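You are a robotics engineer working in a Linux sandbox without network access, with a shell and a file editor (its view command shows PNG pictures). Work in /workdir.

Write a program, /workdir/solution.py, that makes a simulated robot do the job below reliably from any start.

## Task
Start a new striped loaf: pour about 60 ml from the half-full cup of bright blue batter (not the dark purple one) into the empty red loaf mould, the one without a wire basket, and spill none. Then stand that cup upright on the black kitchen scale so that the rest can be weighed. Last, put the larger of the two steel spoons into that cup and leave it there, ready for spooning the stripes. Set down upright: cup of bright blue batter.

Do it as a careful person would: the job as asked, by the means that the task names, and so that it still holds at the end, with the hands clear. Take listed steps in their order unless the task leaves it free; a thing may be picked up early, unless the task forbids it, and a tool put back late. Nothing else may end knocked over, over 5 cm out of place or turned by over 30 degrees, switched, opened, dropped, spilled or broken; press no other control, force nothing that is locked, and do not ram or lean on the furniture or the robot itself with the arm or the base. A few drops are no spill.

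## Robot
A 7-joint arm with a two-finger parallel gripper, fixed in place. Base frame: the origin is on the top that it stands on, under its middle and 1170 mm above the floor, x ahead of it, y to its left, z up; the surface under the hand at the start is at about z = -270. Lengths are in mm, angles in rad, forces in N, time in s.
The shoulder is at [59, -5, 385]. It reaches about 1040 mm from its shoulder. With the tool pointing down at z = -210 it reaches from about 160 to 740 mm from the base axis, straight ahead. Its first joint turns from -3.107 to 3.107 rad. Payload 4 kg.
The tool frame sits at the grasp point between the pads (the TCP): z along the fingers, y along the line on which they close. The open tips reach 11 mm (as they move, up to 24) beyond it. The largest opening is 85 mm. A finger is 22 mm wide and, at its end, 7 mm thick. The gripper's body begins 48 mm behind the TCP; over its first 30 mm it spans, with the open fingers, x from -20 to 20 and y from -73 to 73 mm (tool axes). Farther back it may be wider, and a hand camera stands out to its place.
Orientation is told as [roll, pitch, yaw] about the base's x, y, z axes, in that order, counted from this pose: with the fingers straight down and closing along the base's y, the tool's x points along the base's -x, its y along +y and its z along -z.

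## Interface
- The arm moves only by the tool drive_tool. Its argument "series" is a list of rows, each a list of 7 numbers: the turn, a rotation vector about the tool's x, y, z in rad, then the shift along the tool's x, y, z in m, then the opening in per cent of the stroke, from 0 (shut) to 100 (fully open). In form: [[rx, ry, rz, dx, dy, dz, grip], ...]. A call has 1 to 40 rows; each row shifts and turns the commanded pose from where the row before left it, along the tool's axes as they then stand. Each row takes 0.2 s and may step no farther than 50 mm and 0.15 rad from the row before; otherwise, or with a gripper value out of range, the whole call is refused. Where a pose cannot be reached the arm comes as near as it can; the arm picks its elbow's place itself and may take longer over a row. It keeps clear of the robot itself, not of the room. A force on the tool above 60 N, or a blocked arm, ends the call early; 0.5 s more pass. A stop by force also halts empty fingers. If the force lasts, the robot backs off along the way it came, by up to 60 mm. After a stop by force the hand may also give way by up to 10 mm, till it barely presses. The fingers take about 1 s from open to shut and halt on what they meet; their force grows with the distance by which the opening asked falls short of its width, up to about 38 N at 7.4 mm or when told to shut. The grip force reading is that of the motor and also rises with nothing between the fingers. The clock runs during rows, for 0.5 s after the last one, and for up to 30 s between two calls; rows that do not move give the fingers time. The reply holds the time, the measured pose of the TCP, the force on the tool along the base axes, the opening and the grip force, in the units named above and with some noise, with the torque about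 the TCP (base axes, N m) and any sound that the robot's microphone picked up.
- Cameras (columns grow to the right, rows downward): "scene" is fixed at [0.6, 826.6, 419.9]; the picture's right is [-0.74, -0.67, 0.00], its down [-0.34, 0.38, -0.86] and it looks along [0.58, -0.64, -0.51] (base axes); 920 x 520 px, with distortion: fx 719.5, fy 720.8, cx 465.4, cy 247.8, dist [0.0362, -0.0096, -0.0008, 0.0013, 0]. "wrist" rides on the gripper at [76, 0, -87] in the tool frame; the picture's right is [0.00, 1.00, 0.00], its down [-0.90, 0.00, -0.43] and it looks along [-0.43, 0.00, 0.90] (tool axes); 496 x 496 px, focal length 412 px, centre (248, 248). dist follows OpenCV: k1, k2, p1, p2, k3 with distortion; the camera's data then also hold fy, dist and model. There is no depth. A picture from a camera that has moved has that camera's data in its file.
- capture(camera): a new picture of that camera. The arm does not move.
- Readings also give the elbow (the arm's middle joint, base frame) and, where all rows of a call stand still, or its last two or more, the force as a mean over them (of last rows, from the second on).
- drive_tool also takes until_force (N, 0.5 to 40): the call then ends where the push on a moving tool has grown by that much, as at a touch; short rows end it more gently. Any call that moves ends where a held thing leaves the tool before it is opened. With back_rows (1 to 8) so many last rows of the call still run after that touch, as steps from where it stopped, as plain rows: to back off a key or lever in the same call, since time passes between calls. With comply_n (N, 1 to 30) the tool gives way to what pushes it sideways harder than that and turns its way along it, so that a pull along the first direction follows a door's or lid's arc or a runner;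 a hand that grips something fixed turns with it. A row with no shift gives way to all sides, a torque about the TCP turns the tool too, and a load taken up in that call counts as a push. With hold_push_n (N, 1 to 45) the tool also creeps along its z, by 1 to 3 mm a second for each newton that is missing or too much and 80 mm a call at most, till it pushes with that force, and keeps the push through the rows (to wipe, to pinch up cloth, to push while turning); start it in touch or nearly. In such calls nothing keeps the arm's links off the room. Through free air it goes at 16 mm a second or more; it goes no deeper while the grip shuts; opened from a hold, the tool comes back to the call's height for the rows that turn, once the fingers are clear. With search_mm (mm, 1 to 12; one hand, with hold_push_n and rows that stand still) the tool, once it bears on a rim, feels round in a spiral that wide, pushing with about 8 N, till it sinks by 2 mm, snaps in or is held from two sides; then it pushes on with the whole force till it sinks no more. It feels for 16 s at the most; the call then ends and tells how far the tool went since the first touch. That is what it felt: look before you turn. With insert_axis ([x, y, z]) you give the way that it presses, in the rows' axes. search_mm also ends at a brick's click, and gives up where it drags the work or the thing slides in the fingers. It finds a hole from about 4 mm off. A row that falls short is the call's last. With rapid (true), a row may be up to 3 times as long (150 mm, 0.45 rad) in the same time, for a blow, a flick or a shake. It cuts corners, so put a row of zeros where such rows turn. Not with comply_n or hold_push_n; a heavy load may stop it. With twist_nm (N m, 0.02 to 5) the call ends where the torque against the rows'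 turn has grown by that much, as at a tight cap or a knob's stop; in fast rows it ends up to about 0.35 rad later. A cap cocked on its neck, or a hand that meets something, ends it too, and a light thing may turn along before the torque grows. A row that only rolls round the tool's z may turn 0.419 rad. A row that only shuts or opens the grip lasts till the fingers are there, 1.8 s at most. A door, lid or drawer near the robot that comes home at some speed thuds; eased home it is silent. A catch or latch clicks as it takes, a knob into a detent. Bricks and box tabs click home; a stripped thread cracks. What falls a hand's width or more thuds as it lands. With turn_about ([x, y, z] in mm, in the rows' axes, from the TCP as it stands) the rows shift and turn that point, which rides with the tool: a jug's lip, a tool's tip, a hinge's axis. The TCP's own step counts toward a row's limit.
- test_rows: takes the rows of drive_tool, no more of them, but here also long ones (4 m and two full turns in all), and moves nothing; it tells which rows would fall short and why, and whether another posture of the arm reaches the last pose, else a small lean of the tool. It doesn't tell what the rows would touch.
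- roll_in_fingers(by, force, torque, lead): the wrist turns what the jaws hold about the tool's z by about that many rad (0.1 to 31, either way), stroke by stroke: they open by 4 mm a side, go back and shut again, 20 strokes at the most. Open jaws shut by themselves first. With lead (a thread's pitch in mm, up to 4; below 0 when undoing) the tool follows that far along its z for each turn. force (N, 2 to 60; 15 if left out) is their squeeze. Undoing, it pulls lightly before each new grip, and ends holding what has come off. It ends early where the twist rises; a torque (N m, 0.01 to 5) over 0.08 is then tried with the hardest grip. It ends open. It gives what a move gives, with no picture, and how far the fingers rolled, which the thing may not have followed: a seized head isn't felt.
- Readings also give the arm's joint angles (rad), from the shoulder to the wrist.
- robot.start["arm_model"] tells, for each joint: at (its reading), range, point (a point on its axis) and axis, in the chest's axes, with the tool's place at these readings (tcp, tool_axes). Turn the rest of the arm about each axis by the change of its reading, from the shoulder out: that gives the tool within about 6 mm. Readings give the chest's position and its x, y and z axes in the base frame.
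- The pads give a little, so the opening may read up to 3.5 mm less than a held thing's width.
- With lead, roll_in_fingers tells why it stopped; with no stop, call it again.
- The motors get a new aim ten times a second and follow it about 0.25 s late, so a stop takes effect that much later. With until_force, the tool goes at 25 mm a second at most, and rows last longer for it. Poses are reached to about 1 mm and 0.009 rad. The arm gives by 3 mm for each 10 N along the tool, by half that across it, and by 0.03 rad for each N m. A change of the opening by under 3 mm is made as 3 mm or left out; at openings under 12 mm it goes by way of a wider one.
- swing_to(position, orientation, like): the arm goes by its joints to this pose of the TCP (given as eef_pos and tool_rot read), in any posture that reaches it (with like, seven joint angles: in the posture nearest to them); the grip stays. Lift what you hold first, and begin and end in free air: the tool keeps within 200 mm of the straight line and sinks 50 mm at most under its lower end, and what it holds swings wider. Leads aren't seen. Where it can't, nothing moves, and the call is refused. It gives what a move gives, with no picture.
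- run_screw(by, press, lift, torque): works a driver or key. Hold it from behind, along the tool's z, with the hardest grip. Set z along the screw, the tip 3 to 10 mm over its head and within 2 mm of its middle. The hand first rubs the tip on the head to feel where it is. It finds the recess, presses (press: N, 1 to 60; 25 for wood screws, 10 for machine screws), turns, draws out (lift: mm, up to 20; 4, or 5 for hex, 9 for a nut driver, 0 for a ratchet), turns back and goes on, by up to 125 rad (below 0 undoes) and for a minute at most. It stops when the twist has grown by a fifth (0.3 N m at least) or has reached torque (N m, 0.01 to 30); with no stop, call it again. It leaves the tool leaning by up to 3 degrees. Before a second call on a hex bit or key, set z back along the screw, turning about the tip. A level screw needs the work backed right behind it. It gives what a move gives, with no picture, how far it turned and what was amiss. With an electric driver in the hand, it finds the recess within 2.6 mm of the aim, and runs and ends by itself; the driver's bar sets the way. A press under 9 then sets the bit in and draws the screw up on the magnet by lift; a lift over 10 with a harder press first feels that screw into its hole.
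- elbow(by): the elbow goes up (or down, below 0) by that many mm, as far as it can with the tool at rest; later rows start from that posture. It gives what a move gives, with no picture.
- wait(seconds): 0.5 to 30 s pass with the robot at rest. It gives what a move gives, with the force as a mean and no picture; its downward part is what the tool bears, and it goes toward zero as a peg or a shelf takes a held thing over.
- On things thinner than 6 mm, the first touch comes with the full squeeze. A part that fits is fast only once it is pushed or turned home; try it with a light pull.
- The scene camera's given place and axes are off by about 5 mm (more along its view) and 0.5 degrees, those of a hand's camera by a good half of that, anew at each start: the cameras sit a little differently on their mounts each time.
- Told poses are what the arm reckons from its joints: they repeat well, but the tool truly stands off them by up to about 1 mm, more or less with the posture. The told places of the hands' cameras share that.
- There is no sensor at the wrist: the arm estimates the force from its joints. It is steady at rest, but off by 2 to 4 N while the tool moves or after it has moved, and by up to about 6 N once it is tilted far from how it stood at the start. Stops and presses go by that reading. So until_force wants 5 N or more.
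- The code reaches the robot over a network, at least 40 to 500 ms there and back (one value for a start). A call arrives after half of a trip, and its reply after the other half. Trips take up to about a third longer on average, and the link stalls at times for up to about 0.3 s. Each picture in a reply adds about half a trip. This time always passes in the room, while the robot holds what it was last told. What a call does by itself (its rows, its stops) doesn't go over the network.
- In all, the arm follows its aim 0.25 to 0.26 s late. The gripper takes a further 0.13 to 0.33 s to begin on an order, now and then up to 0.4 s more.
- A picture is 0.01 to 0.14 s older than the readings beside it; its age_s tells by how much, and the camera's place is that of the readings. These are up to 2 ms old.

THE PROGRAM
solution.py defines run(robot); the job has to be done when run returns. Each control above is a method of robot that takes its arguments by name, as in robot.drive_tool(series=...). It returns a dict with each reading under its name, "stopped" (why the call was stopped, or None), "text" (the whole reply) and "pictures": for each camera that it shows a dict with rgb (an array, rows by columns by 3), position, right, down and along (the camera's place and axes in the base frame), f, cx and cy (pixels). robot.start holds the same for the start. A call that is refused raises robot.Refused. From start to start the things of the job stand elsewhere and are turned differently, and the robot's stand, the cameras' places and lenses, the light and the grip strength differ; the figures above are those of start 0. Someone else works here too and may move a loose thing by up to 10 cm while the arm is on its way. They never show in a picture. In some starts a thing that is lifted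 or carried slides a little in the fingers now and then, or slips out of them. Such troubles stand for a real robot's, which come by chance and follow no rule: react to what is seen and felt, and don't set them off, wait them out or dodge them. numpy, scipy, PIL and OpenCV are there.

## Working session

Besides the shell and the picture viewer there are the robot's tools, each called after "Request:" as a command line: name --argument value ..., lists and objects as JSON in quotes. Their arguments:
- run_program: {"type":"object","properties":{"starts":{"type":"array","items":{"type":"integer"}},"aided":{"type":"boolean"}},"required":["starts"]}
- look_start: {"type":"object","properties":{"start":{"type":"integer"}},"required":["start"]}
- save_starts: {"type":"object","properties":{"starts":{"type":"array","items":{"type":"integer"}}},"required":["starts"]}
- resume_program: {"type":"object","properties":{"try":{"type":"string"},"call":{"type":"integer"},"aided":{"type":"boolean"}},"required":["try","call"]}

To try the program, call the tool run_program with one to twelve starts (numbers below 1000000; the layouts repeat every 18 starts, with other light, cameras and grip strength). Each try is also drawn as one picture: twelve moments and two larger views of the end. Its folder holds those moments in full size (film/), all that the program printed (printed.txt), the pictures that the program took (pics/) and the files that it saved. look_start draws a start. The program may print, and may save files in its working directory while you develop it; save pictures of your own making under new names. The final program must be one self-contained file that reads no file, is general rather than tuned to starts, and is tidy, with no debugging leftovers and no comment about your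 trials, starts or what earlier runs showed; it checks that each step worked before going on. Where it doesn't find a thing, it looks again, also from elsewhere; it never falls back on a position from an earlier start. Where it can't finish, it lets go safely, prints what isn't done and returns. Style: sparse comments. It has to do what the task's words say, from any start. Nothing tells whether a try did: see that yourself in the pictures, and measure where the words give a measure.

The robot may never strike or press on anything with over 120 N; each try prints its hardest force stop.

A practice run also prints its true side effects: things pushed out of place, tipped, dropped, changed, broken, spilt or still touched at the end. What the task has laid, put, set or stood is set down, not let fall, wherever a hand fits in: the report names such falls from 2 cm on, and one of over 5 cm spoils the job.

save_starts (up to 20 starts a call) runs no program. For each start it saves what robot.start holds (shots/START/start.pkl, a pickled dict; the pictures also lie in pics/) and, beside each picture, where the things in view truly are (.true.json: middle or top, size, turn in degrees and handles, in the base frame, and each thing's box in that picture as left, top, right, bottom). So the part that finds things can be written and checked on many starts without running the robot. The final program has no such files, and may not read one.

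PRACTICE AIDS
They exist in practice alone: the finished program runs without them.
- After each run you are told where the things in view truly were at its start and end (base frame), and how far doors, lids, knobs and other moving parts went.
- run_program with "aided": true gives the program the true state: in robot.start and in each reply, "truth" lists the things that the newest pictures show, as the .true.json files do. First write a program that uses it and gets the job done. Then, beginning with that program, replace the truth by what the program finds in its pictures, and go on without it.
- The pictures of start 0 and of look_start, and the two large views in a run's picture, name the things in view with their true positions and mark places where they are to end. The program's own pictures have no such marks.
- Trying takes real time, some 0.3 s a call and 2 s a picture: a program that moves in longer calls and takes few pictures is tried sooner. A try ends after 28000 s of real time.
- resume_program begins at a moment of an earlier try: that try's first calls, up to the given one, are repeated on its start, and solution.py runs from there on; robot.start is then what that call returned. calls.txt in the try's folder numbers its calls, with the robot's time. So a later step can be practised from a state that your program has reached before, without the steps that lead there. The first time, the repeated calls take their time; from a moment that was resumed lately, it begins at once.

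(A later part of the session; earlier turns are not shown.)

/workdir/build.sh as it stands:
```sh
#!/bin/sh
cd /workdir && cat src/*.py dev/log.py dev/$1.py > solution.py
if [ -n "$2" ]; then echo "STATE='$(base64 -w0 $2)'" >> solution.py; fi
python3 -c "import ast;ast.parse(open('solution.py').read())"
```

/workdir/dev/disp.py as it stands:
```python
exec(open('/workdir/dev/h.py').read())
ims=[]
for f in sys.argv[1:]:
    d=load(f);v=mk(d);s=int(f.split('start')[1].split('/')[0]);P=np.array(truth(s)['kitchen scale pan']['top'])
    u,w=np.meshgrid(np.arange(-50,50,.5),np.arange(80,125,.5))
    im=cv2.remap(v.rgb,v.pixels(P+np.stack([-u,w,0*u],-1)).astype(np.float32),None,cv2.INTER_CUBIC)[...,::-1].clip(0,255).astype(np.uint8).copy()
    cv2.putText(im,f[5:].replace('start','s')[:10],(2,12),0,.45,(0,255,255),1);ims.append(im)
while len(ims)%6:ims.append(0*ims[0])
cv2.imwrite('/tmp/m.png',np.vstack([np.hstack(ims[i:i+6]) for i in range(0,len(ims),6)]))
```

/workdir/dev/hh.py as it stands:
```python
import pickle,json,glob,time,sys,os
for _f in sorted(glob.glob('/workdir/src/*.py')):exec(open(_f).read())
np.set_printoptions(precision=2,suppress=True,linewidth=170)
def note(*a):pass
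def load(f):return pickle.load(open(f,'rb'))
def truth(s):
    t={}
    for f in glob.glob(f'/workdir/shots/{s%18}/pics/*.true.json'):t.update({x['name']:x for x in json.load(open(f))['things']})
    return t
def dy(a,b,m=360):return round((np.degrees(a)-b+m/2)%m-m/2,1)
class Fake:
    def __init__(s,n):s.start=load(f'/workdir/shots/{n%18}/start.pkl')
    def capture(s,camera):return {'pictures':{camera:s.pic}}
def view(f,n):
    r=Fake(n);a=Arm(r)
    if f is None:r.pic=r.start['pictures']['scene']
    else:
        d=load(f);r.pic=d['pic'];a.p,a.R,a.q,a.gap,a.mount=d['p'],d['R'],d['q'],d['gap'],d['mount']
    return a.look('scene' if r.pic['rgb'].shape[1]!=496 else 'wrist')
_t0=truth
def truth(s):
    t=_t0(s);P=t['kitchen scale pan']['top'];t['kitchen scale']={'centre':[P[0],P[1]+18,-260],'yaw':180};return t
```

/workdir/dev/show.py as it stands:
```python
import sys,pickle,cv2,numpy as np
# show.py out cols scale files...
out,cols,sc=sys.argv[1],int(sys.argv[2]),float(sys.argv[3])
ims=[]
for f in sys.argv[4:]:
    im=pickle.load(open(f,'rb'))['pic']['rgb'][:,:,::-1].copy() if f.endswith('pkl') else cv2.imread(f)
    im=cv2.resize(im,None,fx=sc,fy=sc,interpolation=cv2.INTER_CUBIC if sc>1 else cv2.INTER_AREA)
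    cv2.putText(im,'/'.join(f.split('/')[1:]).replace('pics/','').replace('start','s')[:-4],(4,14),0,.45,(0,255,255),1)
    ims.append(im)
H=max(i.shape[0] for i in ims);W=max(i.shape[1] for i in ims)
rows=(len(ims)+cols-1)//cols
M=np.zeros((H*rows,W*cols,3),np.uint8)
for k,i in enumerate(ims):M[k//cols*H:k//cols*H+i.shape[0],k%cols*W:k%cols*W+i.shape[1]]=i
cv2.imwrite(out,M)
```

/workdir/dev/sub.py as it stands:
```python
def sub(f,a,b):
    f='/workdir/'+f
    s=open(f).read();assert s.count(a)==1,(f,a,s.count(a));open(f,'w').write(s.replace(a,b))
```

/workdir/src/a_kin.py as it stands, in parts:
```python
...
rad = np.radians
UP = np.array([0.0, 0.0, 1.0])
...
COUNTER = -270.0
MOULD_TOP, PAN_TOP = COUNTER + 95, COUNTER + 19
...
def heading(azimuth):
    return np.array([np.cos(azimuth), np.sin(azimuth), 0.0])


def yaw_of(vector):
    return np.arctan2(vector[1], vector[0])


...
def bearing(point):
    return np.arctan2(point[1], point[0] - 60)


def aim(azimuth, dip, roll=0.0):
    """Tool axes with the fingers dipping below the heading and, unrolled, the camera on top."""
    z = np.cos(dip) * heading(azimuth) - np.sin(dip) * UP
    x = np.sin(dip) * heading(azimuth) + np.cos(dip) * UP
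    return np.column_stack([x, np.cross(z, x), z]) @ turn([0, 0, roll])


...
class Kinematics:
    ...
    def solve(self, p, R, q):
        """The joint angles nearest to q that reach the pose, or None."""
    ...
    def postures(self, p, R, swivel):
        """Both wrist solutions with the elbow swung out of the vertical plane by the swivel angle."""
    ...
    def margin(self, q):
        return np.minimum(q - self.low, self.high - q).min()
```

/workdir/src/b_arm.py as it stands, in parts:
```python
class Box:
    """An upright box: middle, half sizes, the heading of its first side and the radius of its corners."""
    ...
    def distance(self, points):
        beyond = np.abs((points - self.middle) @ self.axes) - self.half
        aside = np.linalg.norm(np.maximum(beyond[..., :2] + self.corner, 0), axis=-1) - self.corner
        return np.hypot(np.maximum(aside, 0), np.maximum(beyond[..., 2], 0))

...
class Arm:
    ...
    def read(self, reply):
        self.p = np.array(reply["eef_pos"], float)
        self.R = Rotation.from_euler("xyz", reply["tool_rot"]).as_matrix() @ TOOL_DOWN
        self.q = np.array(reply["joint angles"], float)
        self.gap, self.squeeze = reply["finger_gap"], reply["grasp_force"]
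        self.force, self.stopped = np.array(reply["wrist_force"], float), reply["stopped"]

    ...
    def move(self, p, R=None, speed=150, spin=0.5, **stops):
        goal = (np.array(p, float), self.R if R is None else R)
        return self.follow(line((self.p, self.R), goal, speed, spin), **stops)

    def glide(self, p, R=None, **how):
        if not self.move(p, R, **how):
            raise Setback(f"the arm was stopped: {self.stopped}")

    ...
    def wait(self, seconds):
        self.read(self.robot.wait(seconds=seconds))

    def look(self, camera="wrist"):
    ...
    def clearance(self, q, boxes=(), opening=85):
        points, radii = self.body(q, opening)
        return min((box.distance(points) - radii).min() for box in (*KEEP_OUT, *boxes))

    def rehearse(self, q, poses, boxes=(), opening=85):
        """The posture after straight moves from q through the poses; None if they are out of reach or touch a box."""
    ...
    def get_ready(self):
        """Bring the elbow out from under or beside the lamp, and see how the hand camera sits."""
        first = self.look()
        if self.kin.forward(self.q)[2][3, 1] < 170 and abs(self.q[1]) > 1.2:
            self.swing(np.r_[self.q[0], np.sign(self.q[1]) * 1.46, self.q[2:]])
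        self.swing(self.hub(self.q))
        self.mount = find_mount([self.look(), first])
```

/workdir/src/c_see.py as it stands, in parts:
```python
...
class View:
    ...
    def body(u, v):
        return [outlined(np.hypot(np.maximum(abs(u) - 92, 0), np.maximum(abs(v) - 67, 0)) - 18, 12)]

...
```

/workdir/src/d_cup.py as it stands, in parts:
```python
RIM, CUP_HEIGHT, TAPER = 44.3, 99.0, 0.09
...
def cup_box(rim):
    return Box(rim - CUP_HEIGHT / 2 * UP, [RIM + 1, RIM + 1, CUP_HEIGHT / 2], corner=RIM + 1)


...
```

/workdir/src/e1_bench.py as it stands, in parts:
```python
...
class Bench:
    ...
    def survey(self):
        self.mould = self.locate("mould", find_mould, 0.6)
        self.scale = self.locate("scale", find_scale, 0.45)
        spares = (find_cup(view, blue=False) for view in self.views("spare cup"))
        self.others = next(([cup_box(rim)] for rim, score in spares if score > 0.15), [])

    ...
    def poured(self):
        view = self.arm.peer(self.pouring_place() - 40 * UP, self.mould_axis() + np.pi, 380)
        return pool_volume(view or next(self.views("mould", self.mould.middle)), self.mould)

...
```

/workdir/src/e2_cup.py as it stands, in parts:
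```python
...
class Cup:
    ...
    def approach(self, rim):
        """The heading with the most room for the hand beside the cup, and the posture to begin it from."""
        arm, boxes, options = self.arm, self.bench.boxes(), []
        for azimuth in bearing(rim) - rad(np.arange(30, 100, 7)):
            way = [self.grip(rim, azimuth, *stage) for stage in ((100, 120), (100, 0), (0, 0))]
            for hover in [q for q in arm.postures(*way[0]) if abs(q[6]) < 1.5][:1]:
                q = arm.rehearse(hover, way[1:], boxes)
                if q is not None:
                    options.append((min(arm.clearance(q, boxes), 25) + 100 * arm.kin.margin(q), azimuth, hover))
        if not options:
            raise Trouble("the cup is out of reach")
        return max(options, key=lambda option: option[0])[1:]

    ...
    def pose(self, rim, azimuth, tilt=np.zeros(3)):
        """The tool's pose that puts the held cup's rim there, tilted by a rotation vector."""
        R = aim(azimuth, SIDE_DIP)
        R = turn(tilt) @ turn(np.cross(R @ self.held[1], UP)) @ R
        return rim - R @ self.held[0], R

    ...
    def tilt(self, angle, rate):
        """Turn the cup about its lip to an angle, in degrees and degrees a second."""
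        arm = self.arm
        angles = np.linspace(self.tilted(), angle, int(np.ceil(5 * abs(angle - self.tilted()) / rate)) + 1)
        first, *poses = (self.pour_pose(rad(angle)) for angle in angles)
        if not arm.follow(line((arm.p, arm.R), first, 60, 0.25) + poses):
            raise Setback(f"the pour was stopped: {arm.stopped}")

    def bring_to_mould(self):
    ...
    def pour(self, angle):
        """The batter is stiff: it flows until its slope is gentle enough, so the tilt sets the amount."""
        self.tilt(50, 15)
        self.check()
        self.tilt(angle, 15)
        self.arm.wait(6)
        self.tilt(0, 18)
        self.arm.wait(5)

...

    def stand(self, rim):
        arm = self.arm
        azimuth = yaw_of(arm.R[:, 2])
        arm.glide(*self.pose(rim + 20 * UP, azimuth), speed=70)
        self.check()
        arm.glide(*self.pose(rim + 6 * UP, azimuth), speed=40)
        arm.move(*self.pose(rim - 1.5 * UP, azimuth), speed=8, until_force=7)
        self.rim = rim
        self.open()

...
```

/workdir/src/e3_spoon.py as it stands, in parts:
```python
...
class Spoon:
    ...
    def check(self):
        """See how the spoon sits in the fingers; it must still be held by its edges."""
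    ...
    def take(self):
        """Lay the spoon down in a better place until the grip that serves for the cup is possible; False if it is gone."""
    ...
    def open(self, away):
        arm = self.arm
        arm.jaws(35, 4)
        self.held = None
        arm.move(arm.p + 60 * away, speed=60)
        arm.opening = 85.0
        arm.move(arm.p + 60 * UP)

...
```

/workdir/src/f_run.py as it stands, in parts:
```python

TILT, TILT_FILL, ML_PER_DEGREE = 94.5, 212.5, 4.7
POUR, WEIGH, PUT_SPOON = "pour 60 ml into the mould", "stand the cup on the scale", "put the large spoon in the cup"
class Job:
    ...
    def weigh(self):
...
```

View /tmp/m.png

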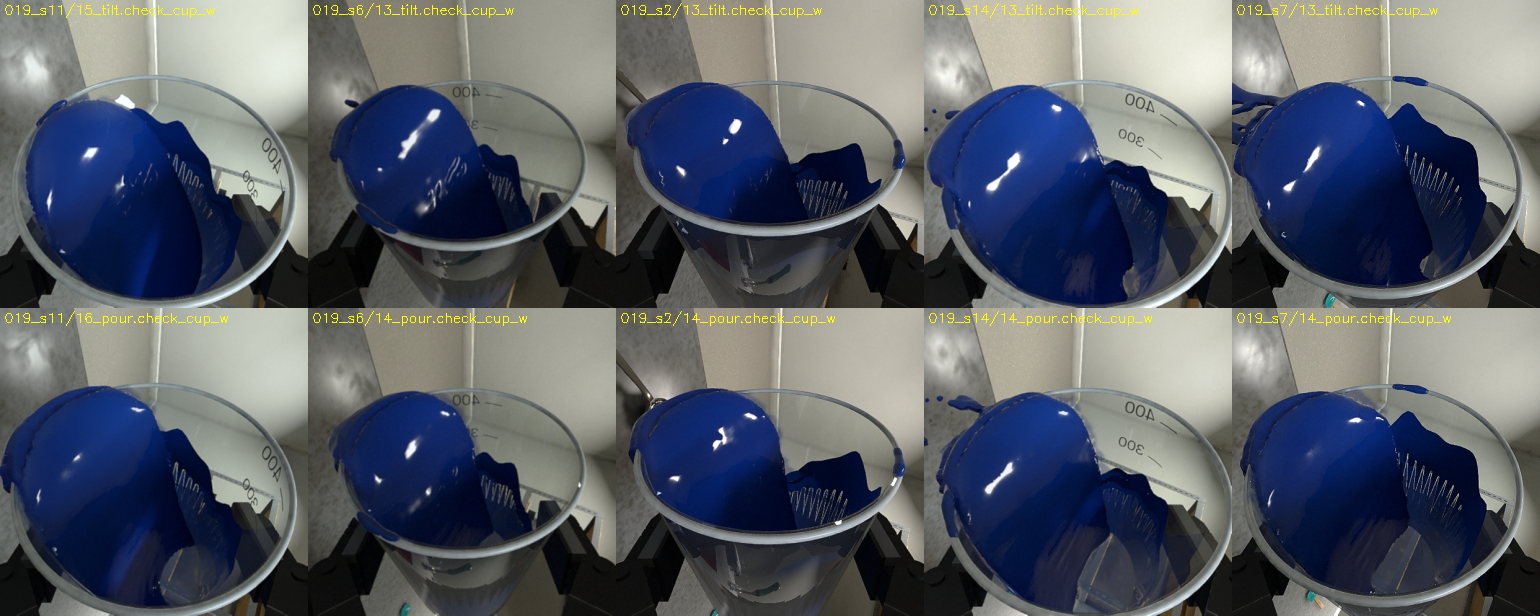

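```bash
cd /workdir && grep -l "def restore" dev/*.py old/* -r | head; grep -h -A8 "def restore" runs/018*/solution.py runs/017*/solution.py 2>/dev/null | cut -c1-200 | head -14; grep -E "find_mount|find_mould|find_scale" runs/024_start43/moves.txt; grep -n -B1 -A1 "take.jaws\|check.jaws" runs/024_start43/moves.txt | cut -c1-200
```

```text
def restore(robot):
    import base64
    s=_pk.loads(base64.b64decode(STATE))
    def box(d):b=Box.__new__(Box);b.__dict__.update(d);return b
    Kinematics.__init__=lambda self,start:self.__dict__.update(s['kin'])
    j=Job(robot);j.arm.mount=s['mount'];j.arm.opening=s['opening']
    for k,(t,v) in s['job'].items():setattr(j,k,box(v) if t=='box' else [box(b) for b in v] if t=='boxes' else v)
    return j
def weigh(j):
--
def restore(robot):
    import base64
    s=_pk.loads(base64.b64decode(STATE))
    def box(d):b=Box.__new__(Box);b.__dict__.update(d);return b
# find_mount [2.95 0.48 0.33]
# find_mould (array([ 688. ,  372. , -222.5]), np.float64(-4.5)) 0.84
# find_mould (array([ 688. ,  372. , -222.5]), np.float64(-4.5)) 0.94
# find_scale (array([ 372. ,  202. , -260.5]), np.float64(91.5)) 0.59
# find_scale (array([ 372. ,  202. , -260.5]), np.float64(91.5)) 0.59
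# find_scale (array([ 370. ,  200. , -260.5]), np.float64(91.5)) 0.53
37-40.5 take [ 365.6  371.9 -214. ] q[ 1.61  1.99  0.14  1.08 -1.86 -1.08  0.12] F[-1.2 -0.4  0.8] gap 85.3 0.0  
38:42.9 take.jaws [ 365.3  372.2 -214.1] q[ 1.61  1.99  0.14  1.07 -1.87 -1.08  0.12] F[-1.4 -1.3  2.9] gap 77.6 12.5  
39-# 12_take.check_w
```

```bash
cd /workdir && cat > dev/e17.py <<'E'


def run(robot):
    j=Job(robot);b=j.bench;j.arm.get_ready();b.survey();j.cup.take()
    real=b.mould;ch=b.changed;c=j.cup
    b.mould=Box([min(real.middle[0],700)-30,real.middle[1]+122,real.middle[2]],real.half,0.0)
    b.changed=lambda rim:False
    fake=b.mould
    c.bring_to_mould()
    A=94.0
    c.tilt(50,15);c.check();c.tilt(A,15);j.arm.wait(3);j.arm.look();j.arm.look('scene')
    c.tilt(A-15,15);c.check();c.tilt(A,15);j.arm.wait(4);j.arm.look();j.arm.look('scene')
    c.tilt(0,18);j.arm.wait(5)
    b.mould=real;b.changed=ch
    j.weigh()
    b.mould=fake
    print('V0',round(j.cup.filled,1),'pool',round(b.poured(),1))
E
./build.sh e17
```

```text
(no output)
```

Request:
run_program --starts '[36,38,40,43,47,52,53,46]' --aided true

```text
start 36: the program ran to its end; ended at 154 s after 78 calls; force stops 0; side effects: spilled 68 ml or g; something was spilt; picture: runs/025_start36/film.png
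truly, at the start (base frame, mm): cup of blue batter middle [441.0, 386.0, -220.0], turned -55.0 degrees; empty loaf mould middle [711.0, 326.0, -222.0], turned 172.0 degrees; kitchen scale pan top [420.0, 182.0, -251.0], turned 180.0 degrees; spoon middle [688.0, 529.0, -261.0], turned -154.0 degrees; lid middle [390.0, 20.0, -161.0], turned 170.0 degrees; bottle of patchouli oil middle [390.0, 20.0, -213.0], turned 170.0 degrees; alcohol spray trigger middle [454.0, -150.0, -90.0], turned to -0.0 degrees (shut 0.0, open 20.0); kitchen scale middle [420.0, 200.0, -260.0], turned 180.0 degrees; kitchen scale tare button middle [365.0, 286.0, -251.0], slid to -0.0 (shut 0.0, open 2.0); teaspoon middle [485.0, 79.0, -263.0], turned -99.0 degrees; alcohol spray middle [428.0, -135.0, -158.0], turned 150.0 degrees; swirl stick middle [275.0, 220.0, -267.0], turned -89.0 degrees; kitchen roll middle [280.0, -150.0, -155.0], turned 180.0 degrees; empty mixing cup middle [175.0, 280.0, -220.0], turned 180.0 degrees; microwave plug middle [355.0, -241.0, -100.0], turned 180.0 degrees
truly, at the end (base frame, mm): cup of blue batter middle [420.0, 186.0, -201.0], turned -89.0 degrees; empty loaf mould middle [711.0, 326.0, -222.0], turned 172.0 degrees; spoon middle [688.0, 529.0, -261.0], turned -154.0 degrees; kitchen scale tare button middle [365.0, 286.0, -251.0], slid to -0.0 (shut 0.0, open 2.0); kitchen scale middle [420.0, 200.0, -260.0], turned 180.0 degrees; swirl stick middle [275.0, 220.0, -267.0], turned -89.0 degrees; empty mixing cup middle [175.0, 280.0, -220.0], turned 180.0 degrees; wire basket middle [752.0, 135.0, -213.0], turned -169.0 degrees; rainbow soap loaf middle [750.0, 134.0, -218.0]
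truly, parts that move: alcohol spray trigger turns from 0 (shut) to 20 (open) degrees: -0 at the start, -0 to -0 on the way, -0 at the end; kitchen scale tare button slides from 0 (shut) to 2 (open) mm: -0 at the start, -0 to -0 on the way, -0 at the end; microwave door turns from 0 (shut) to 100 (open) degrees: 0 at the start, 0 to 0 on the way, 0 at the end
V0 213.5 pool 67.6

start 38: the program ran to its end; ended at 142 s after 78 calls; force stops 0; side effects: spilled 64 ml or g; something was spilt; picture: runs/025_start38/film.png
truly, at the start (base frame, mm): cup of blue batter middle [500.0, 370.0, -220.0], turned 180.0 degrees; empty loaf mould middle [746.0, 334.0, -222.0], turned 171.0 degrees; kitchen scale pan top [420.0, 182.0, -251.0], turned 180.0 degrees; spoon middle [655.0, 520.0, -261.0], turned 16.0 degrees; empty mixing cup middle [175.0, 280.0, -220.0], turned 180.0 degrees
truly, at the end (base frame, mm): cup of blue batter middle [417.0, 184.0, -201.0], turned 139.0 degrees; empty loaf mould middle [746.0, 334.0, -222.0], turned 171.0 degrees; spoon middle [655.0, 520.0, -261.0], turned 16.0 degrees; kitchen scale tare button middle [365.0, 286.0, -251.0], slid to -0.0 (shut 0.0, open 2.0); kitchen scale middle [420.0, 200.0, -260.0], turned 180.0 degrees; swirl stick middle [275.0, 220.0, -267.0], turned -89.0 degrees; empty mixing cup middle [175.0, 280.0, -220.0], turned 180.0 degrees
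truly, parts that move: kitchen scale tare button slides from 0 (shut) to 2 (open) mm: -0 at the start, -0 to -0 on the way, -0 at the end; microwave door turns from 0 (shut) to 100 (open) degrees: 0 at the start, 0 to 0 on the way, 0 at the end; alcohol spray trigger turns from 0 (shut) to 20 (open) degrees: -0 at the start, -0 to -0 on the way, -0 at the end
V0 210.7 pool 59.8

start 40: the program ran to its end; ended at 165 s after 77 calls; force stops 0; side effects: spilled 65 ml or g; something was spilt; picture: runs/025_start40/film.png
truly, at the start (base frame, mm): cup of blue batter middle [481.0, 382.0, -220.0], turned -28.0 degrees; empty loaf mould middle [723.0, 317.0, -222.0], turned 8.0 degrees; kitchen scale pan top [420.0, 182.0, -251.0], turned 180.0 degrees; spoon middle [589.0, 546.0, -261.0], turned -13.0 degrees; kitchen scale tare button middle [365.0, 286.0, -251.0], slid to -0.0 (shut 0.0, open 2.0); empty mixing cup middle [175.0, 280.0, -220.0], turned 180.0 degrees; kitchen scale middle [420.0, 200.0, -260.0], turned 180.0 degrees; swirl stick middle [275.0, 220.0, -267.0], turned -89.0 degrees
truly, at the end (base frame, mm): cup of blue batter middle [422.0, 186.0, -201.0], turned -64.0 degrees; empty loaf mould middle [723.0, 317.0, -222.0], turned 8.0 degrees; spoon middle [589.0, 546.0, -261.0], turned -13.0 degrees; kitchen scale tare button middle [365.0, 286.0, -251.0], slid to -0.0 (shut 0.0, open 2.0); kitchen scale middle [420.0, 200.0, -260.0], turned 180.0 degrees; swirl stick middle [275.0, 220.0, -267.0], turned -89.0 degrees; empty mixing cup middle [172.0, 280.0, -220.0], turned -175.0 degrees; wire basket middle [752.0, 135.0, -213.0], turned -169.0 degrees; rainbow soap loaf middle [750.0, 134.0, -218.0]; loaf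 mould middle [750.0, 135.0, -217.0], turned -169.0 degrees
truly, parts that move: kitchen scale tare button slides from 0 (shut) to 2 (open) mm: -0 at the start, -0 to -0 on the way, -0 at the end; microwave door turns from 0 (shut) to 100 (open) degrees: 0 at the start, 0 to 0 on the way, 0 at the end; microwave turntable turns from 0 (shut) to 90 (open) degrees: 0 at the start, 0 to 0 on the way, 0 at the end; alcohol spray trigger turns from 0 (shut) to 20 (open) degrees: -0 at the start, -0 to -0 on the way, -0 at the end
V0 215.4 pool 59.4

start 43: the program ran to its end; ended at 138 s after 78 calls; force stops 0; side effects: spilled 61 ml or g; something was spilt; picture: runs/025_start43/film.png
truly, at the start (base frame, mm): cup of blue batter middle [371.0, 372.0, -220.0], turned -91.0 degrees; empty loaf mould middle [688.0, 372.0, -222.0], turned -5.0 degrees; kitchen scale pan top [370.0, 182.0, -251.0], turned 180.0 degrees; spoon middle [454.0, 527.0, -261.0], turned -118.0 degrees; cup of green batter middle [830.0, 10.0, -220.0], turned 180.0 degrees; rainbow soap loaf middle [700.0, 134.0, -218.0]; wire basket middle [702.0, 135.0, -213.0], turned -169.0 degrees; loaf mould middle [700.0, 135.0, -217.0], turned -169.0 degrees; cup of purple batter middle [730.0, -115.0, -220.0], turned -165.0 degrees; cup of orange batter middle [625.0, -100.0, -220.0], turned 170.0 degrees; cup of red batter middle [935.0, -120.0, -220.0], turned -150.0 degrees; infrared thermometer middle [1067.0, -8.0, -196.0], turned -105.0 degrees; trigger of the thermometer middle [1066.0, -10.0, -185.0], slid to -0.0 (shut 0.0, open 5.0); cup of yellow batter middle [520.0, -125.0, -220.0], turned -175.0 degrees; alcohol spray trigger middle [404.0, -150.0,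 -90.0], turned to -0.0 degrees (shut 0.0, open 20.0)
truly, at the end (base frame, mm): cup of blue batter middle [372.0, 187.0, -201.0], turned -119.0 degrees; empty loaf mould middle [688.0, 372.0, -222.0], turned -5.0 degrees; kitchen scale pan top [370.0, 182.0, -251.0], turned 180.0 degrees; spoon middle [454.0, 527.0, -261.0], turned -118.0 degrees; kitchen scale tare button middle [315.0, 286.0, -251.0], slid to -0.0 (shut 0.0, open 2.0); kitchen scale middle [370.0, 200.0, -260.0], turned 180.0 degrees; swirl stick middle [225.0, 220.0, -267.0], turned -89.0 degrees
truly, parts that move: trigger of the thermometer slides from 0 (shut) to 5 (open) mm: -0 at the start, -0 to -0 on the way, -0 at the end; alcohol spray trigger turns from 0 (shut) to 20 (open) degrees: -0 at the start, -0 to -0 on the way, -0 at the end; kitchen scale tare button slides from 0 (shut) to 2 (open) mm: -0 at the start, -0 to -0 on the way, -0 at the end; microwave door turns from 0 (shut) to 100 (open) degrees: 0 at the start, 0 to 0 on the way, 0 at the end
V0 213.5 pool 56.8

start 47: the program ran to its end; ended at 142 s after 78 calls; force stops 0; side effects: spilled 69 ml or g; something was spilt; picture: runs/025_start47/film.png
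truly, at the start (base frame, mm): cup of blue batter middle [332.0, 374.0, -220.0], turned -10.0 degrees; empty loaf mould middle [630.0, 331.0, -222.0], turned 171.0 degrees; kitchen scale pan top [370.0, 182.0, -251.0], turned 180.0 degrees; spoon middle [387.0, 516.0, -261.0], turned -1.0 degrees; kitchen scale tare button middle [315.0, 286.0, -251.0], slid to -0.0 (shut 0.0, open 2.0); kitchen scale middle [370.0, 200.0, -260.0], turned 180.0 degrees; lid middle [340.0, 20.0, -161.0], turned 170.0 degrees
truly, at the end (base frame, mm): cup of blue batter middle [373.0, 185.0, -201.0], turned -44.0 degrees; empty loaf mould middle [630.0, 331.0, -222.0], turned 171.0 degrees; kitchen scale pan top [370.0, 182.0, -251.0], turned 180.0 degrees; spoon middle [387.0, 516.0, -261.0], turned -1.0 degrees; kitchen scale tare button middle [315.0, 286.0, -251.0], slid to -0.0 (shut 0.0, open 2.0); kitchen scale middle [370.0, 200.0, -260.0], turned 180.0 degrees; swirl stick middle [225.0, 220.0, -267.0], turned -89.0 degrees; empty mixing cup middle [125.0, 280.0, -220.0], turned 180.0 degrees
truly, parts that move: kitchen scale tare button slides from 0 (shut) to 2 (open) mm: -0 at the start, -0 to -0 on the way, -0 at the end; microwave door turns from 0 (shut) to 100 (open) degrees: 0 at the start, 0 to 0 on the way, 0 at the end; alcohol spray trigger turns from 0 (shut) to 20 (open) degrees: -0 at the start, -0 to -0 on the way, -0 at the end
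V0 211.6 pool 65.0

start 52: the program ran to its end; ended at 174 s after 80 calls; force stops 0; side effects: spilled 68 ml or g; something was spilt; picture: runs/025_start52/film.png
truly, at the start (base frame, mm): cup of blue batter middle [325.0, 376.0, -220.0], turned -165.0 degrees; empty loaf mould middle [684.0, 347.0, -222.0], turned 14.0 degrees; kitchen scale pan top [370.0, 182.0, -251.0], turned 180.0 degrees; spoon middle [663.0, 512.0, -261.0], turned -161.0 degrees; lid middle [-305.0, 550.0, -63.0], turned 160.0 degrees; empty mixing cup middle [125.0, 280.0, -220.0], turned 180.0 degrees
truly, at the end (base frame, mm): cup of blue batter middle [371.0, 188.0, -201.0], turned 157.0 degrees; empty loaf mould middle [684.0, 347.0, -222.0], turned 14.0 degrees; spoon middle [666.0, 504.0, -261.0], turned -160.0 degrees; kitchen scale tare button middle [315.0, 286.0, -251.0], slid to -0.0 (shut 0.0, open 2.0); kitchen scale middle [370.0, 200.0, -260.0], turned 180.0 degrees; swirl stick middle [225.0, 220.0, -267.0], turned -89.0 degrees; wire basket middle [702.0, 135.0, -213.0], turned -169.0 degrees; rainbow soap loaf middle [700.0, 134.0, -218.0]; loaf mould middle [700.0, 135.0, -217.0], turned -169.0 degrees
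truly, parts that move: kitchen scale tare button slides from 0 (shut) to 2 (open) mm: -0 at the start, -0 to -0 on the way, -0 at the end; microwave door turns from 0 (shut) to 100 (open) degrees: 0 at the start, 0 to 0 on the way, 0 at the end; alcohol spray trigger turns from 0 (shut) to 20 (open) degrees: -0 at the start, -0 to -0 on the way, -0 at the end
V0 214.4 pool 65.4

start 53: the program ran to its end; ended at 149 s after 82 calls; force stops 0; side effects: spilled 67 ml or g; something was spilt; picture: runs/025_start53/film.png
truly, at the start (base frame, mm): cup of blue batter middle [450.0, 370.0, -220.0], turned 180.0 degrees; empty loaf mould middle [684.0, 357.0, -222.0], turned -179.0 degrees; kitchen scale pan top [370.0, 182.0, -251.0], turned 180.0 degrees; spoon middle [589.0, 466.0, -261.0], turned -11.0 degrees; lid middle [340.0, 20.0, -161.0], turned 170.0 degrees; alcohol spray trigger middle [404.0, -150.0, -90.0], turned to -0.0 degrees (shut 0.0, open 20.0); bottle of patchouli oil middle [340.0, 20.0, -213.0], turned 170.0 degrees; kitchen scale middle [370.0, 200.0, -260.0], turned 180.0 degrees; kitchen scale tare button middle [315.0, 286.0, -251.0], slid to -0.0 (shut 0.0, open 2.0); teaspoon middle [435.0, 79.0, -263.0], turned -99.0 degrees; alcohol spray middle [378.0, -135.0, -158.0], turned 150.0 degrees; kitchen roll middle [230.0, -150.0, -155.0], turned 180.0 degrees; swirl stick middle [225.0, 220.0, -267.0], turned -89.0 degrees; microwave plug middle [305.0, -241.0, -100.0], turned 180.0 degrees; empty mixing cup middle [125.0, 280.0, -220.0], turned 180.0 degrees
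truly, at the end (base frame, mm): cup of blue batter middle [372.0, 191.0, -201.0], turned 139.0 degrees; empty loaf mould middle [684.0, 357.0, -222.0], turned -179.0 degrees; spoon middle [589.0, 463.0, -261.0], turned -11.0 degrees; kitchen scale tare button middle [315.0, 286.0, -251.0], slid to -0.0 (shut 0.0, open 2.0); kitchen scale middle [370.0, 200.0, -260.0], turned 180.0 degrees; swirl stick middle [225.0, 220.0, -267.0], turned -89.0 degrees
truly, parts that move: alcohol spray trigger turns from 0 (shut) to 20 (open) degrees: -0 at the start, -0 to -0 on the way, -0 at the end; kitchen scale tare button slides from 0 (shut) to 2 (open) mm: -0 at the start, -0 to -0 on the way, -0 at the end; microwave door turns from 0 (shut) to 100 (open) degrees: 0 at the start, 0 to 0 on the way, 0 at the end
V0 210.7 pool 62.2

start 46: the program ran to its end; ended at 145 s after 80 calls; force stops 0; side effects: spilled 64 ml or g; something was spilt; picture: runs/025_start46/film.png
truly, at the start (base frame, mm): cup of blue batter middle [500.0, 370.0, -220.0], turned 180.0 degrees; empty loaf mould middle [733.0, 296.0, -222.0], turned -1.0 degrees; kitchen scale pan top [420.0, 182.0, -251.0], turned 180.0 degrees; spoon middle [592.0, 503.0, -261.0], turned 13.0 degrees; empty mixing cup middle [175.0, 280.0, -220.0], turned 180.0 degrees; kitchen scale tare button middle [365.0, 286.0, -251.0], slid to -0.0 (shut 0.0, open 2.0)
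truly, at the end (base frame, mm): cup of blue batter middle [420.0, 186.0, -201.0], turned 142.0 degrees; empty loaf mould middle [733.0, 296.0, -222.0], turned -1.0 degrees; kitchen scale pan top [420.0, 182.0, -251.0], turned 180.0 degrees; spoon middle [592.0, 503.0, -261.0], turned 13.0 degrees; kitchen scale tare button middle [365.0, 286.0, -251.0], slid to -0.0 (shut 0.0, open 2.0); kitchen scale middle [420.0, 200.0, -260.0], turned 180.0 degrees; swirl stick middle [275.0, 220.0, -267.0], turned -89.0 degrees; empty mixing cup middle [175.0, 280.0, -220.0], turned 180.0 degrees; wire basket middle [752.0, 136.0, -213.0], turned -169.0 degrees; rainbow soap loaf middle [750.0, 135.0, -218.0]; loaf mould middle [750.0, 135.0, -217.0], turned -169.0 degrees; lid middle [390.0, 20.0, -161.0], turned 170.0 degrees; teaspoon middle [485.0, 79.0, -263.0], turned -99.0 degrees
truly, parts that move: kitchen scale tare button slides from 0 (shut) to 2 (open) mm: -0 at the start, -0 to -0 on the way, -0 at the end; microwave door turns from 0 (shut) to 100 (open) degrees: 0 at the start, 0 to 0 on the way, 0 at the end; microwave power dial turns from 0 (shut) to 180 (open) degrees: 180 at the start, 180 to 180 on the way, 180 at the end; microwave timer dial turns from 0 (shut) to 300 (open) degrees: 0 at the start, 0 to 0 on the way, 0 at the end; alcohol spray trigger turns from 0 (shut) to 20 (open) degrees: -0 at the start, -0 to -0 on the way, -0 at the end
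V0 211.6 pool 60.4
```

```bash
cd /workdir
cat > dev/c1.py <<'E'
exec(open('/workdir/dev/hh.py').read())
import re
D=sys.argv[1];s=int(D.split('start')[1]);a=Arm(Fake(s));T=truth(s)
P=np.array(T['kitchen scale pan']['top'])
spare=cup_box(np.r_[P[:2]+[-245,98],COUNTER+99])
last=None
for l in open(D+'/moves.txt'):
    if l[0]=='#':
        if 'find_cup' in l:print(l.strip())
        continue
    q=np.array([float(x) for x in re.search(r'q\[(.*?)\]',l).group(1).split()])
    if last is not None:
        best=min((((spare.distance(a.body(x)[0])-a.body(x)[1]).min(),(spare.distance(a.body(x)[0])-a.body(x)[1]).argmin(),k) for k,x in enumerate(np.linspace(last,q,11))))
        if best[0]<40:print(l[:120].strip(),np.round(best))
    last=q
E
python3 dev/c1.py runs/025_start40
python3 - <<'E'
import pickle,glob
for f in sorted(glob.glob('/workdir/runs/025_start40/*.pkl')):
    d=pickle.load(open(f,'rb'))
    print(f.split('/')[-1],[(t['centre'],t['yaw']) for t in d['truth'] or [] if t['name']=='empty mixing cup'],end='; ')
E
```

```text
# find_cup [ 176.79  280.8  -171.  ] 0.35
# find_cup [ 483.82  381.98 -171.  ] 0.64
# find_cup [ 476.73  387.54 -152.  ] 0.17
140.1 weigh.stand [ 419.9  186.8 -170.4] q[ 1.15  2.03 -0.15  1.07 -1.75 -1.52  0.03] F[ 0.1  2.1 -0.3] gap 75.3 12.0 [14. 12. 10.]
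143.3 weigh.stand [ 420.4  187.2 -193.5] q[ 1.18  2.14 -0.14  0.88 -1.77 -1.57  0.08] F[0.8 2.7 0.6] gap 75.3 12.1 [-10.  12.  10.]
145.8 weigh.stand [ 419.4  188.6 -200. ] q[ 1.18  2.17 -0.14  0.83 -1.77 -1.59  0.11] F[-2.   1.5  5.5] gap 75.3 13.1 [-13.  12.  10.]
148.8 open.jaws [ 419.3  188.9 -200.1] q[ 1.19  2.17 -0.14  0.82 -1.77 -1.59  0.11] F[-0.4  2.   1.2] gap 85.1 0.0 [-13.  12.   0.]
152.0 stand.open [ 345.5  245.8 -190. ] q[ 1.35  2.18 -0.26  0.69 -1.83 -1.72  0.18] F[-0.3  3.7  0.4] gap 85.1 0.0 [-12.  14.  10.]
154.1 stand.open [346.2 245.7 -79.6] q[ 1.28  1.87 -0.28  1.2  -1.85 -1.72 -0.02] F[0.8 3.5 1. ] gap 85.1 0.1 [-12.  14.   0.]
# find_cup [ 427.09  184.43 -171.  ] 0.12
# find_cup [ 423.98  186.34 -152.  ] 0.59
00___init__.__init___s.pkl [([175.0, 280.0, -220.0], 180.0)]; 01_get_ready_w.pkl [([175.0, 280.0, -220.0], 180.0)]; 02_get_ready_w.pkl []; 03_survey.locate_w.pkl []; 04_survey.locate_w.pkl []; 05_survey.locate_w.pkl [([175.0, 280.0, -220.0], 180.0)]; 06_survey.locate_w.pkl [([175.0, 280.0, -220.0], 180.0)]; 07_survey_w.pkl [([175.0, 280.0, -220.0], 180.0)]; 08_take.locate_w.pkl [([175.0, 280.0, -220.0], 180.0)]; 09_take_w.pkl [([175.0, 280.0, -220.0], 180.0)]; 10_take_w.pkl [([175.0, 280.0, -220.0], 180.0)]; 11_take_w.pkl [([175.0, 280.0, -220.0], 180.0)]; 12_take.check_w.pkl [([175.0, 280.0, -220.0], 180.0)]; 13_take.check_w.pkl [([175.0, 280.0, -220.0], 180.0)]; 14_bring_to_mould.check_w.pkl []; 15_check_w.pkl []; 16_run_w.pkl []; 17_run_s.pkl []; 18_check_w.pkl []; 19_run_w.pkl []; 20_run_s.pkl []; 21_bring_to_scale.changed_s.pkl []; 22_bring_over.check_w.pkl []; 23_bring_to_scale.changed_s.pkl [([175.0, 280.0, -220.0], 180.0)]; 24_stand.check_w.pkl [([175.0, 280.0, -220.0], 180.0)]; 25_on_pan.locate_w.pkl [([172.0, 280.0, -220.0], -175.0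)]; 26_poured_w.pkl [([172.0, 280.0, -220.0], -175.0)]; 
```

```bash
cd /workdir && cat > dev/c2.py <<'E'
exec(open('/workdir/dev/hh.py').read())
a=Arm(Fake(4+1))
for P in [(420,182),(370,232),(370,182),(420,232)]:
    P=np.array(P,float);spare=cup_box(np.r_[P+[-245,98],COUNTER+99]);scale=Box(np.r_[P+[0,18],-260.5],[110,85,9.5],np.pi/2)
    rim=np.r_[P,PAN_TOP+CUP_HEIGHT];print(P,'bearing',np.degrees(bearing(rim)).round())
    for dip,h in ((22,43),(18,46),(14,50),(14,43),(10,50)):
        row=[]
        for off in np.arange(30,107,7):
            az=bearing(rim)-rad(off);R=aim(az,rad(dip));p=rim-h*UP-5*heading(az)
            hv=[q for q in a.postures(p+120*UP,R) if abs(q[6])<1.5]
            q=a.rehearse(hv[0],[(p,R)]) if hv else None
            q2=None if q is None else a.kin.solve(p-95*R[:,2],R,q)
            row.append('      -     ' if q2 is None else f"{min(a.clearance(x,[spare,scale]) for x in (q,q2)):4.0f}/{min(a.kin.margin(x) for x in(q,q2)):.2f}/{q2[5]:.1f}"[:12].ljust(12))
        print(dip,h,' '.join(row))
E
python3 dev/c2.py
```

```text
[420. 182.] bearing 27.0
22 43       -            -            -        11/0.24/-1   15/0.26/-1   25/0.27/-1   40/0.26/-1   42/0.25/-1   42/0.23/-1   40/0.20/-1       -     
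18 46       -            -            -        -6/0.19/-1   -2/0.20/-1   11/0.21/-1   29/0.20/-1   39/0.18/-1   39/0.15/-1       -            -     
14 50       -            -            -       -24/0.13/-1  -18/0.14/-1   -5/0.14/-1   20/0.13/-1   33/0.10/-1       -            -            -     
14 43       -            -            -       -18/0.15/-1  -12/0.16/-1    1/0.16/-1   23/0.15/-1   40/0.12/-1       -            -            -     
10 50       -            -            -       -38/0.08/-1  -34/0.08/-1  -15/0.08/-1   15/0.06/-1       -            -            -            -     
[370. 232.] bearing 37.0
22 43       -            -            -        -0/0.24/-1   11/0.25/-1   13/0.26/-1   20/0.26/-1   33/0.26/-1   42/0.24/-1   42/0.21/-1   42/0.13/-1
18 46       -            -            -        -3/0.18/-1   -7/0.20/-1   -4/0.21/-1    5/0.20/-1   21/0.19/-1   39/0.17/-1   39/0.08/-1       -     
14 50       -            -            -       -20/0.12/-1  -25/0.14/-1  -22/0.14/-1  -12/0.13/-1    9/0.11/-1       -            -            -     
14 43       -            -            -       -15/0.14/-1  -18/0.15/-1  -16/0.16/-1   -6/0.15/-1   13/0.14/-1   36/0.07/-1       -            -     
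10 50       -            -            -       -34/0.07/-1  -38/0.08/-1  -33/0.08/-1  -26/0.07/-1       -            -            -            -     
[370. 182.] bearing 30.0
22 43       -            -            -            -        -2/0.25/-1    8/0.26/-1   25/0.27/-1   42/0.26/-1   42/0.25/-1   42/0.23/-1   42/0.21/-1
18 46       -            -            -            -        -5/0.19/-1    3/0.20/-1   19/0.21/-1   39/0.20/-1   39/0.18/-1   39/0.15/-1       -     
14 50       -            -            -            -       -22/0.13/-1  -13/0.14/-1    7/0.14/-1   32/0.13/-1   33/0.09/-1       -            -     
14 43       -            -            -            -       -16/0.15/-1   -7/0.16/-1   11/0.16/-1   34/0.15/-1   40/0.12/-1       -            -     
10 50       -            -            -            -       -34/0.08/-1  -28/0.08/-1   -1/0.08/-1   26/0.04/-1       -            -            -     
[420. 232.] bearing 33.0
22 43       -            -        16/0.23/-1   11/0.25/-1   11/0.26/-1   16/0.27/-1   27/0.26/-1   42/0.24/-1   42/0.21/-1   42/0.13/-1       -     
18 46       -            -        -0/0.18/-1   -6/0.20/-1   -6/0.20/-1   -0/0.20/-1   13/0.19/-1   32/0.17/-1   39/0.10/-1       -            -     
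14 50       -            -       -16/0.12/-1  -24/0.13/-1  -24/0.14/-1  -16/0.13/-1   -1/0.12/-1   24/0.07/-1       -            -            -     
14 43       -            -       -10/0.14/-1  -18/0.15/-1  -18/0.16/-1  -11/0.15/-1    4/0.14/-1   26/0.10/-1       -            -            -     
10 50       -            -       -33/0.07/-1  -37/0.08/-1  -37/0.08/-1  -33/0.07/-1       -            -            -            -            -     
```

```bash
cd /workdir && python3 - <<'E'
exec(open('dev/sub.py').read())
f='src/e2_cup.py'
sub(f,'''                q = arm.rehearse(hover, way[1:], boxes)
                if q is not None:
                    options.append((min(arm.clearance(q, boxes), 25) + 100 * arm.kin.margin(q), azimuth, hover))
''','''                beside, there = (arm.rehearse(hover, way[1:end], boxes) for end in (2, 3))
                if there is not None:
                    room = min(arm.clearance(beside, boxes), arm.clearance(there, boxes), 40)
                    options.append((room + 100 * arm.kin.margin(there), azimuth, hover))
''')
sub(f,'''        """The batter is stiff: it flows until its slope is gentle enough, so the tilt sets the amount."""
        self.tilt(50, 15)
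        self.check()
        self.tilt(angle, 15)
        self.arm.wait(6)
''','''        """The batter is stiff, so the tilt sets the amount; a second tilt frees what stuck in the first."""
        for pause, hold in ((50, 3), (angle - 15, 4)):
            self.tilt(pause, 15)
            self.check()
            self.tilt(angle, 15)
            self.arm.wait(hold)
''')
sub(f,'''    def stand(self, rim):
        arm = self.arm
        azimuth = yaw_of(arm.R[:, 2])
        arm.glide(*self.pose(rim + 20 * UP, azimuth), speed=70)
        self.check()
        arm.glide(*self.pose(rim + 6 * UP, azimuth), speed=40)
        arm.move(*self.pose(rim - 1.5 * UP, azimuth), speed=8, until_force=7)
''','''    def lowered(self, rim, height):
        """The pose over a standing place; a cup that has pitched in the fingers leans a little, to keep the wrist up."""
        azimuth = yaw_of(self.arm.R[:, 2])
        lean = np.clip(rad(16) + np.arcsin(self.held[1][2]), 0, rad(8))
        rim = rim + (height + 34 * lean) * UP + lean * CUP_HEIGHT * heading(azimuth)
        return self.pose(rim, azimuth, lean * np.cross(UP, heading(azimuth)))

    def stand(self, rim):
        arm = self.arm
        arm.glide(*self.lowered(rim, 20), speed=70)
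        self.check()
        arm.glide(*self.lowered(rim, 6), speed=40)
        arm.move(*self.lowered(rim, -1.5), speed=8, until_force=7)
''')
sub('src/f_run.py','94.5, 212.5','93.1, 212.5')
E
python3 dev/disp.py runs/025_start*/*on_pan*_w.pkl; cp /tmp/m.png /tmp/d.png;  python3 dev/show.py /tmp/m.png 4 0.7 runs/025_start*/*on_pan*_w.pkl; python3 -c "
import cv2,numpy as np
a=cv2.imread('/tmp/m.png');b=cv2.imread('/tmp/d.png');b=np.pad(b,((0,0),(0,a.shape[1]-b.shape[1]),(0,0)));cv2.imwrite('/tmp/m.png',np.vstack([a,b]))"; cat dev/k16.py | head -60
```

```text
# random layouts: plan everything offline
exec(open('/workdir/dev/hh.py').read())
from multiprocessing import Pool
PL=[]
def note(*a):PL.append(a)
def layout(n):
    rng=np.random.default_rng(n);s=n%18;r=Fake(s);r.pic=r.start['pictures']['scene'];j=Job(r);t=truth(s);b=j.bench
    o=np.array(t['kitchen scale pan']['top'][:2])-[420,182]
    b.scale=Box([420+o[0],200+o[1],-260.5],[110,85,9.5],np.pi/2);b.others=[cup_box(np.array([175+o[0],280+o[1],-171]))]
    basket=Box([752+o[0],135+o[1],-213],[185,59,57],rad(11))
    m=t['empty loaf mould'];sp=t['spoon'];c=t['cup of blue batter']['centre']
    mould=Box([*m['centre'][:2],-222.5],[154,52,47.5],rad(m['yaw']));rim=np.r_[c[:2],-171.];spoon=np.r_[sp['centre'][:2],COUNTER],turn(rad(sp['yaw'])*UP)
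    edge=lambda B:np.vstack([np.linspace(B.corners()[a],B.corners()[c],20) for a,c in((0,2),(2,6),(6,4),(4,0))])+10*UP
    while n>=18:
        mould=Box([rng.uniform(670,760)+o[0],rng.uniform(290,400)+o[1],-222.5],[154,52,47.5],rad(rng.uniform(-20,20)))
        rim=np.r_[rng.uniform([365,365],[510,420])+o,-171.]
        spoon=np.r_[rng.uniform([390,430],[715,570])+o*[1,.4],COUNTER],turn(rng.uniform(0,6.28)*UP)
        pts=spoon[0]+SPOON@spoon[1].T
        if basket.distance(edge(mould)).min()>8 and b.scale.distance(edge(mould)).min()>15 and min(x.distance(rim-85*UP) for x in(mould,b.scale))>65 and min(x.distance(pts).min() for x in(mould,b.scale,cup_box(rim)))>30 and pts[:,1].max()<665+o[1]:break
    b.mould=mould;j.cup.rim=rim;j.sp=spoon
    j.arm.q=j.arm.hub(np.r_[0,0,0,0,-.9,-1.2,.2])
    return j
def sim_cup(j):
    C,a,b=j.cup,j.arm,j.bench;rim=C.rim
    az,hover=C.approach(rim);p,R=C.grip(rim,az);C.held=R.T@(rim-p),R.T@UP
    q=a.rehearse(hover,[C.grip(rim,az,100),(p,R)]);room=a.clearance(q,b.boxes())
    worst=9
    for t in (0,30,50,70,85,95,99):
        qs=a.postures(*C.pour_pose(rad(t)),[b.mould])
        if not qs:return f'no pour posture {t}'
        worst=min(worst,max(a.kin.margin(x) for x in qs))
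    az2=C.approach(b.pan())[0];C.rim=b.pan()
    return f'ok room {room:3.0f} pourmargin {worst:.2f}'
def sim(j,sp):
    S=j.spoon;a=j.arm
    for k in range(4):
        pl=S.plan(sp,[LAST_GRIP],[0],[1])
        if pl:
            q=a.rehearse(pl[2],[S.grip(sp,LAST_GRIP)]+pl[3]+[(pl[3][-1][0]+110*UP,pl[3][-1][1])],opening=34);a.q=q
            p,R=S.grip(sp,LAST_GRIP);S.held=R.T@(sp[0]-p),R.T@sp[1]
            az,hv=S.approach()
            return f'ok {k} az {np.degrees(az-bearing(j.cup.rim)):.0f}'
        pl=S.plan(sp,SHIFT_GRIPS,SKEWS,[1,.75,.5,0])
        if not pl:return 'OUT OF REACH'
        p,R=pl[3][-1];az=yaw_of(R[:,0]+R[:,2]*[1,1,0]);yw=az-np.pi*(pl[0][1]>2);sp=np.r_[(p+10*np.cos(pl[0][2])*heading(az)-pl[0][0]*heading(yw))[:2],COUNTER],turn(yw*UP);a.q=pl[2]
    return 'TOO MANY'
def one(n):
    j=layout(n);out=f'{n:3d} m{j.bench.mould.middle[:2].round()} {np.degrees(j.bench.mould.yaw):4.0f} c{j.cup.rim[:2].round()} s{j.sp[0][:2].round()} {np.degrees(yaw_of(j.sp[1][:,0])):4.0f}';t0=time.time();PL.clear()
    for f in(lambda:sim_cup(j),lambda:sim(j,j.sp)):
        try:out+=' | '+f()
        except Trouble as e:out+=' | TROUBLE '+str(e);j.cup.rim=j.bench.pan()
    return out+f' skew {PL[0][1] if PL else None} {time.time()-t0:.0f}s'
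if __name__=='__main__':
    for o in Pool(2).imap(one,range(int(sys.argv[1]),int(sys.argv[2]))):print(o,flush=True)
```

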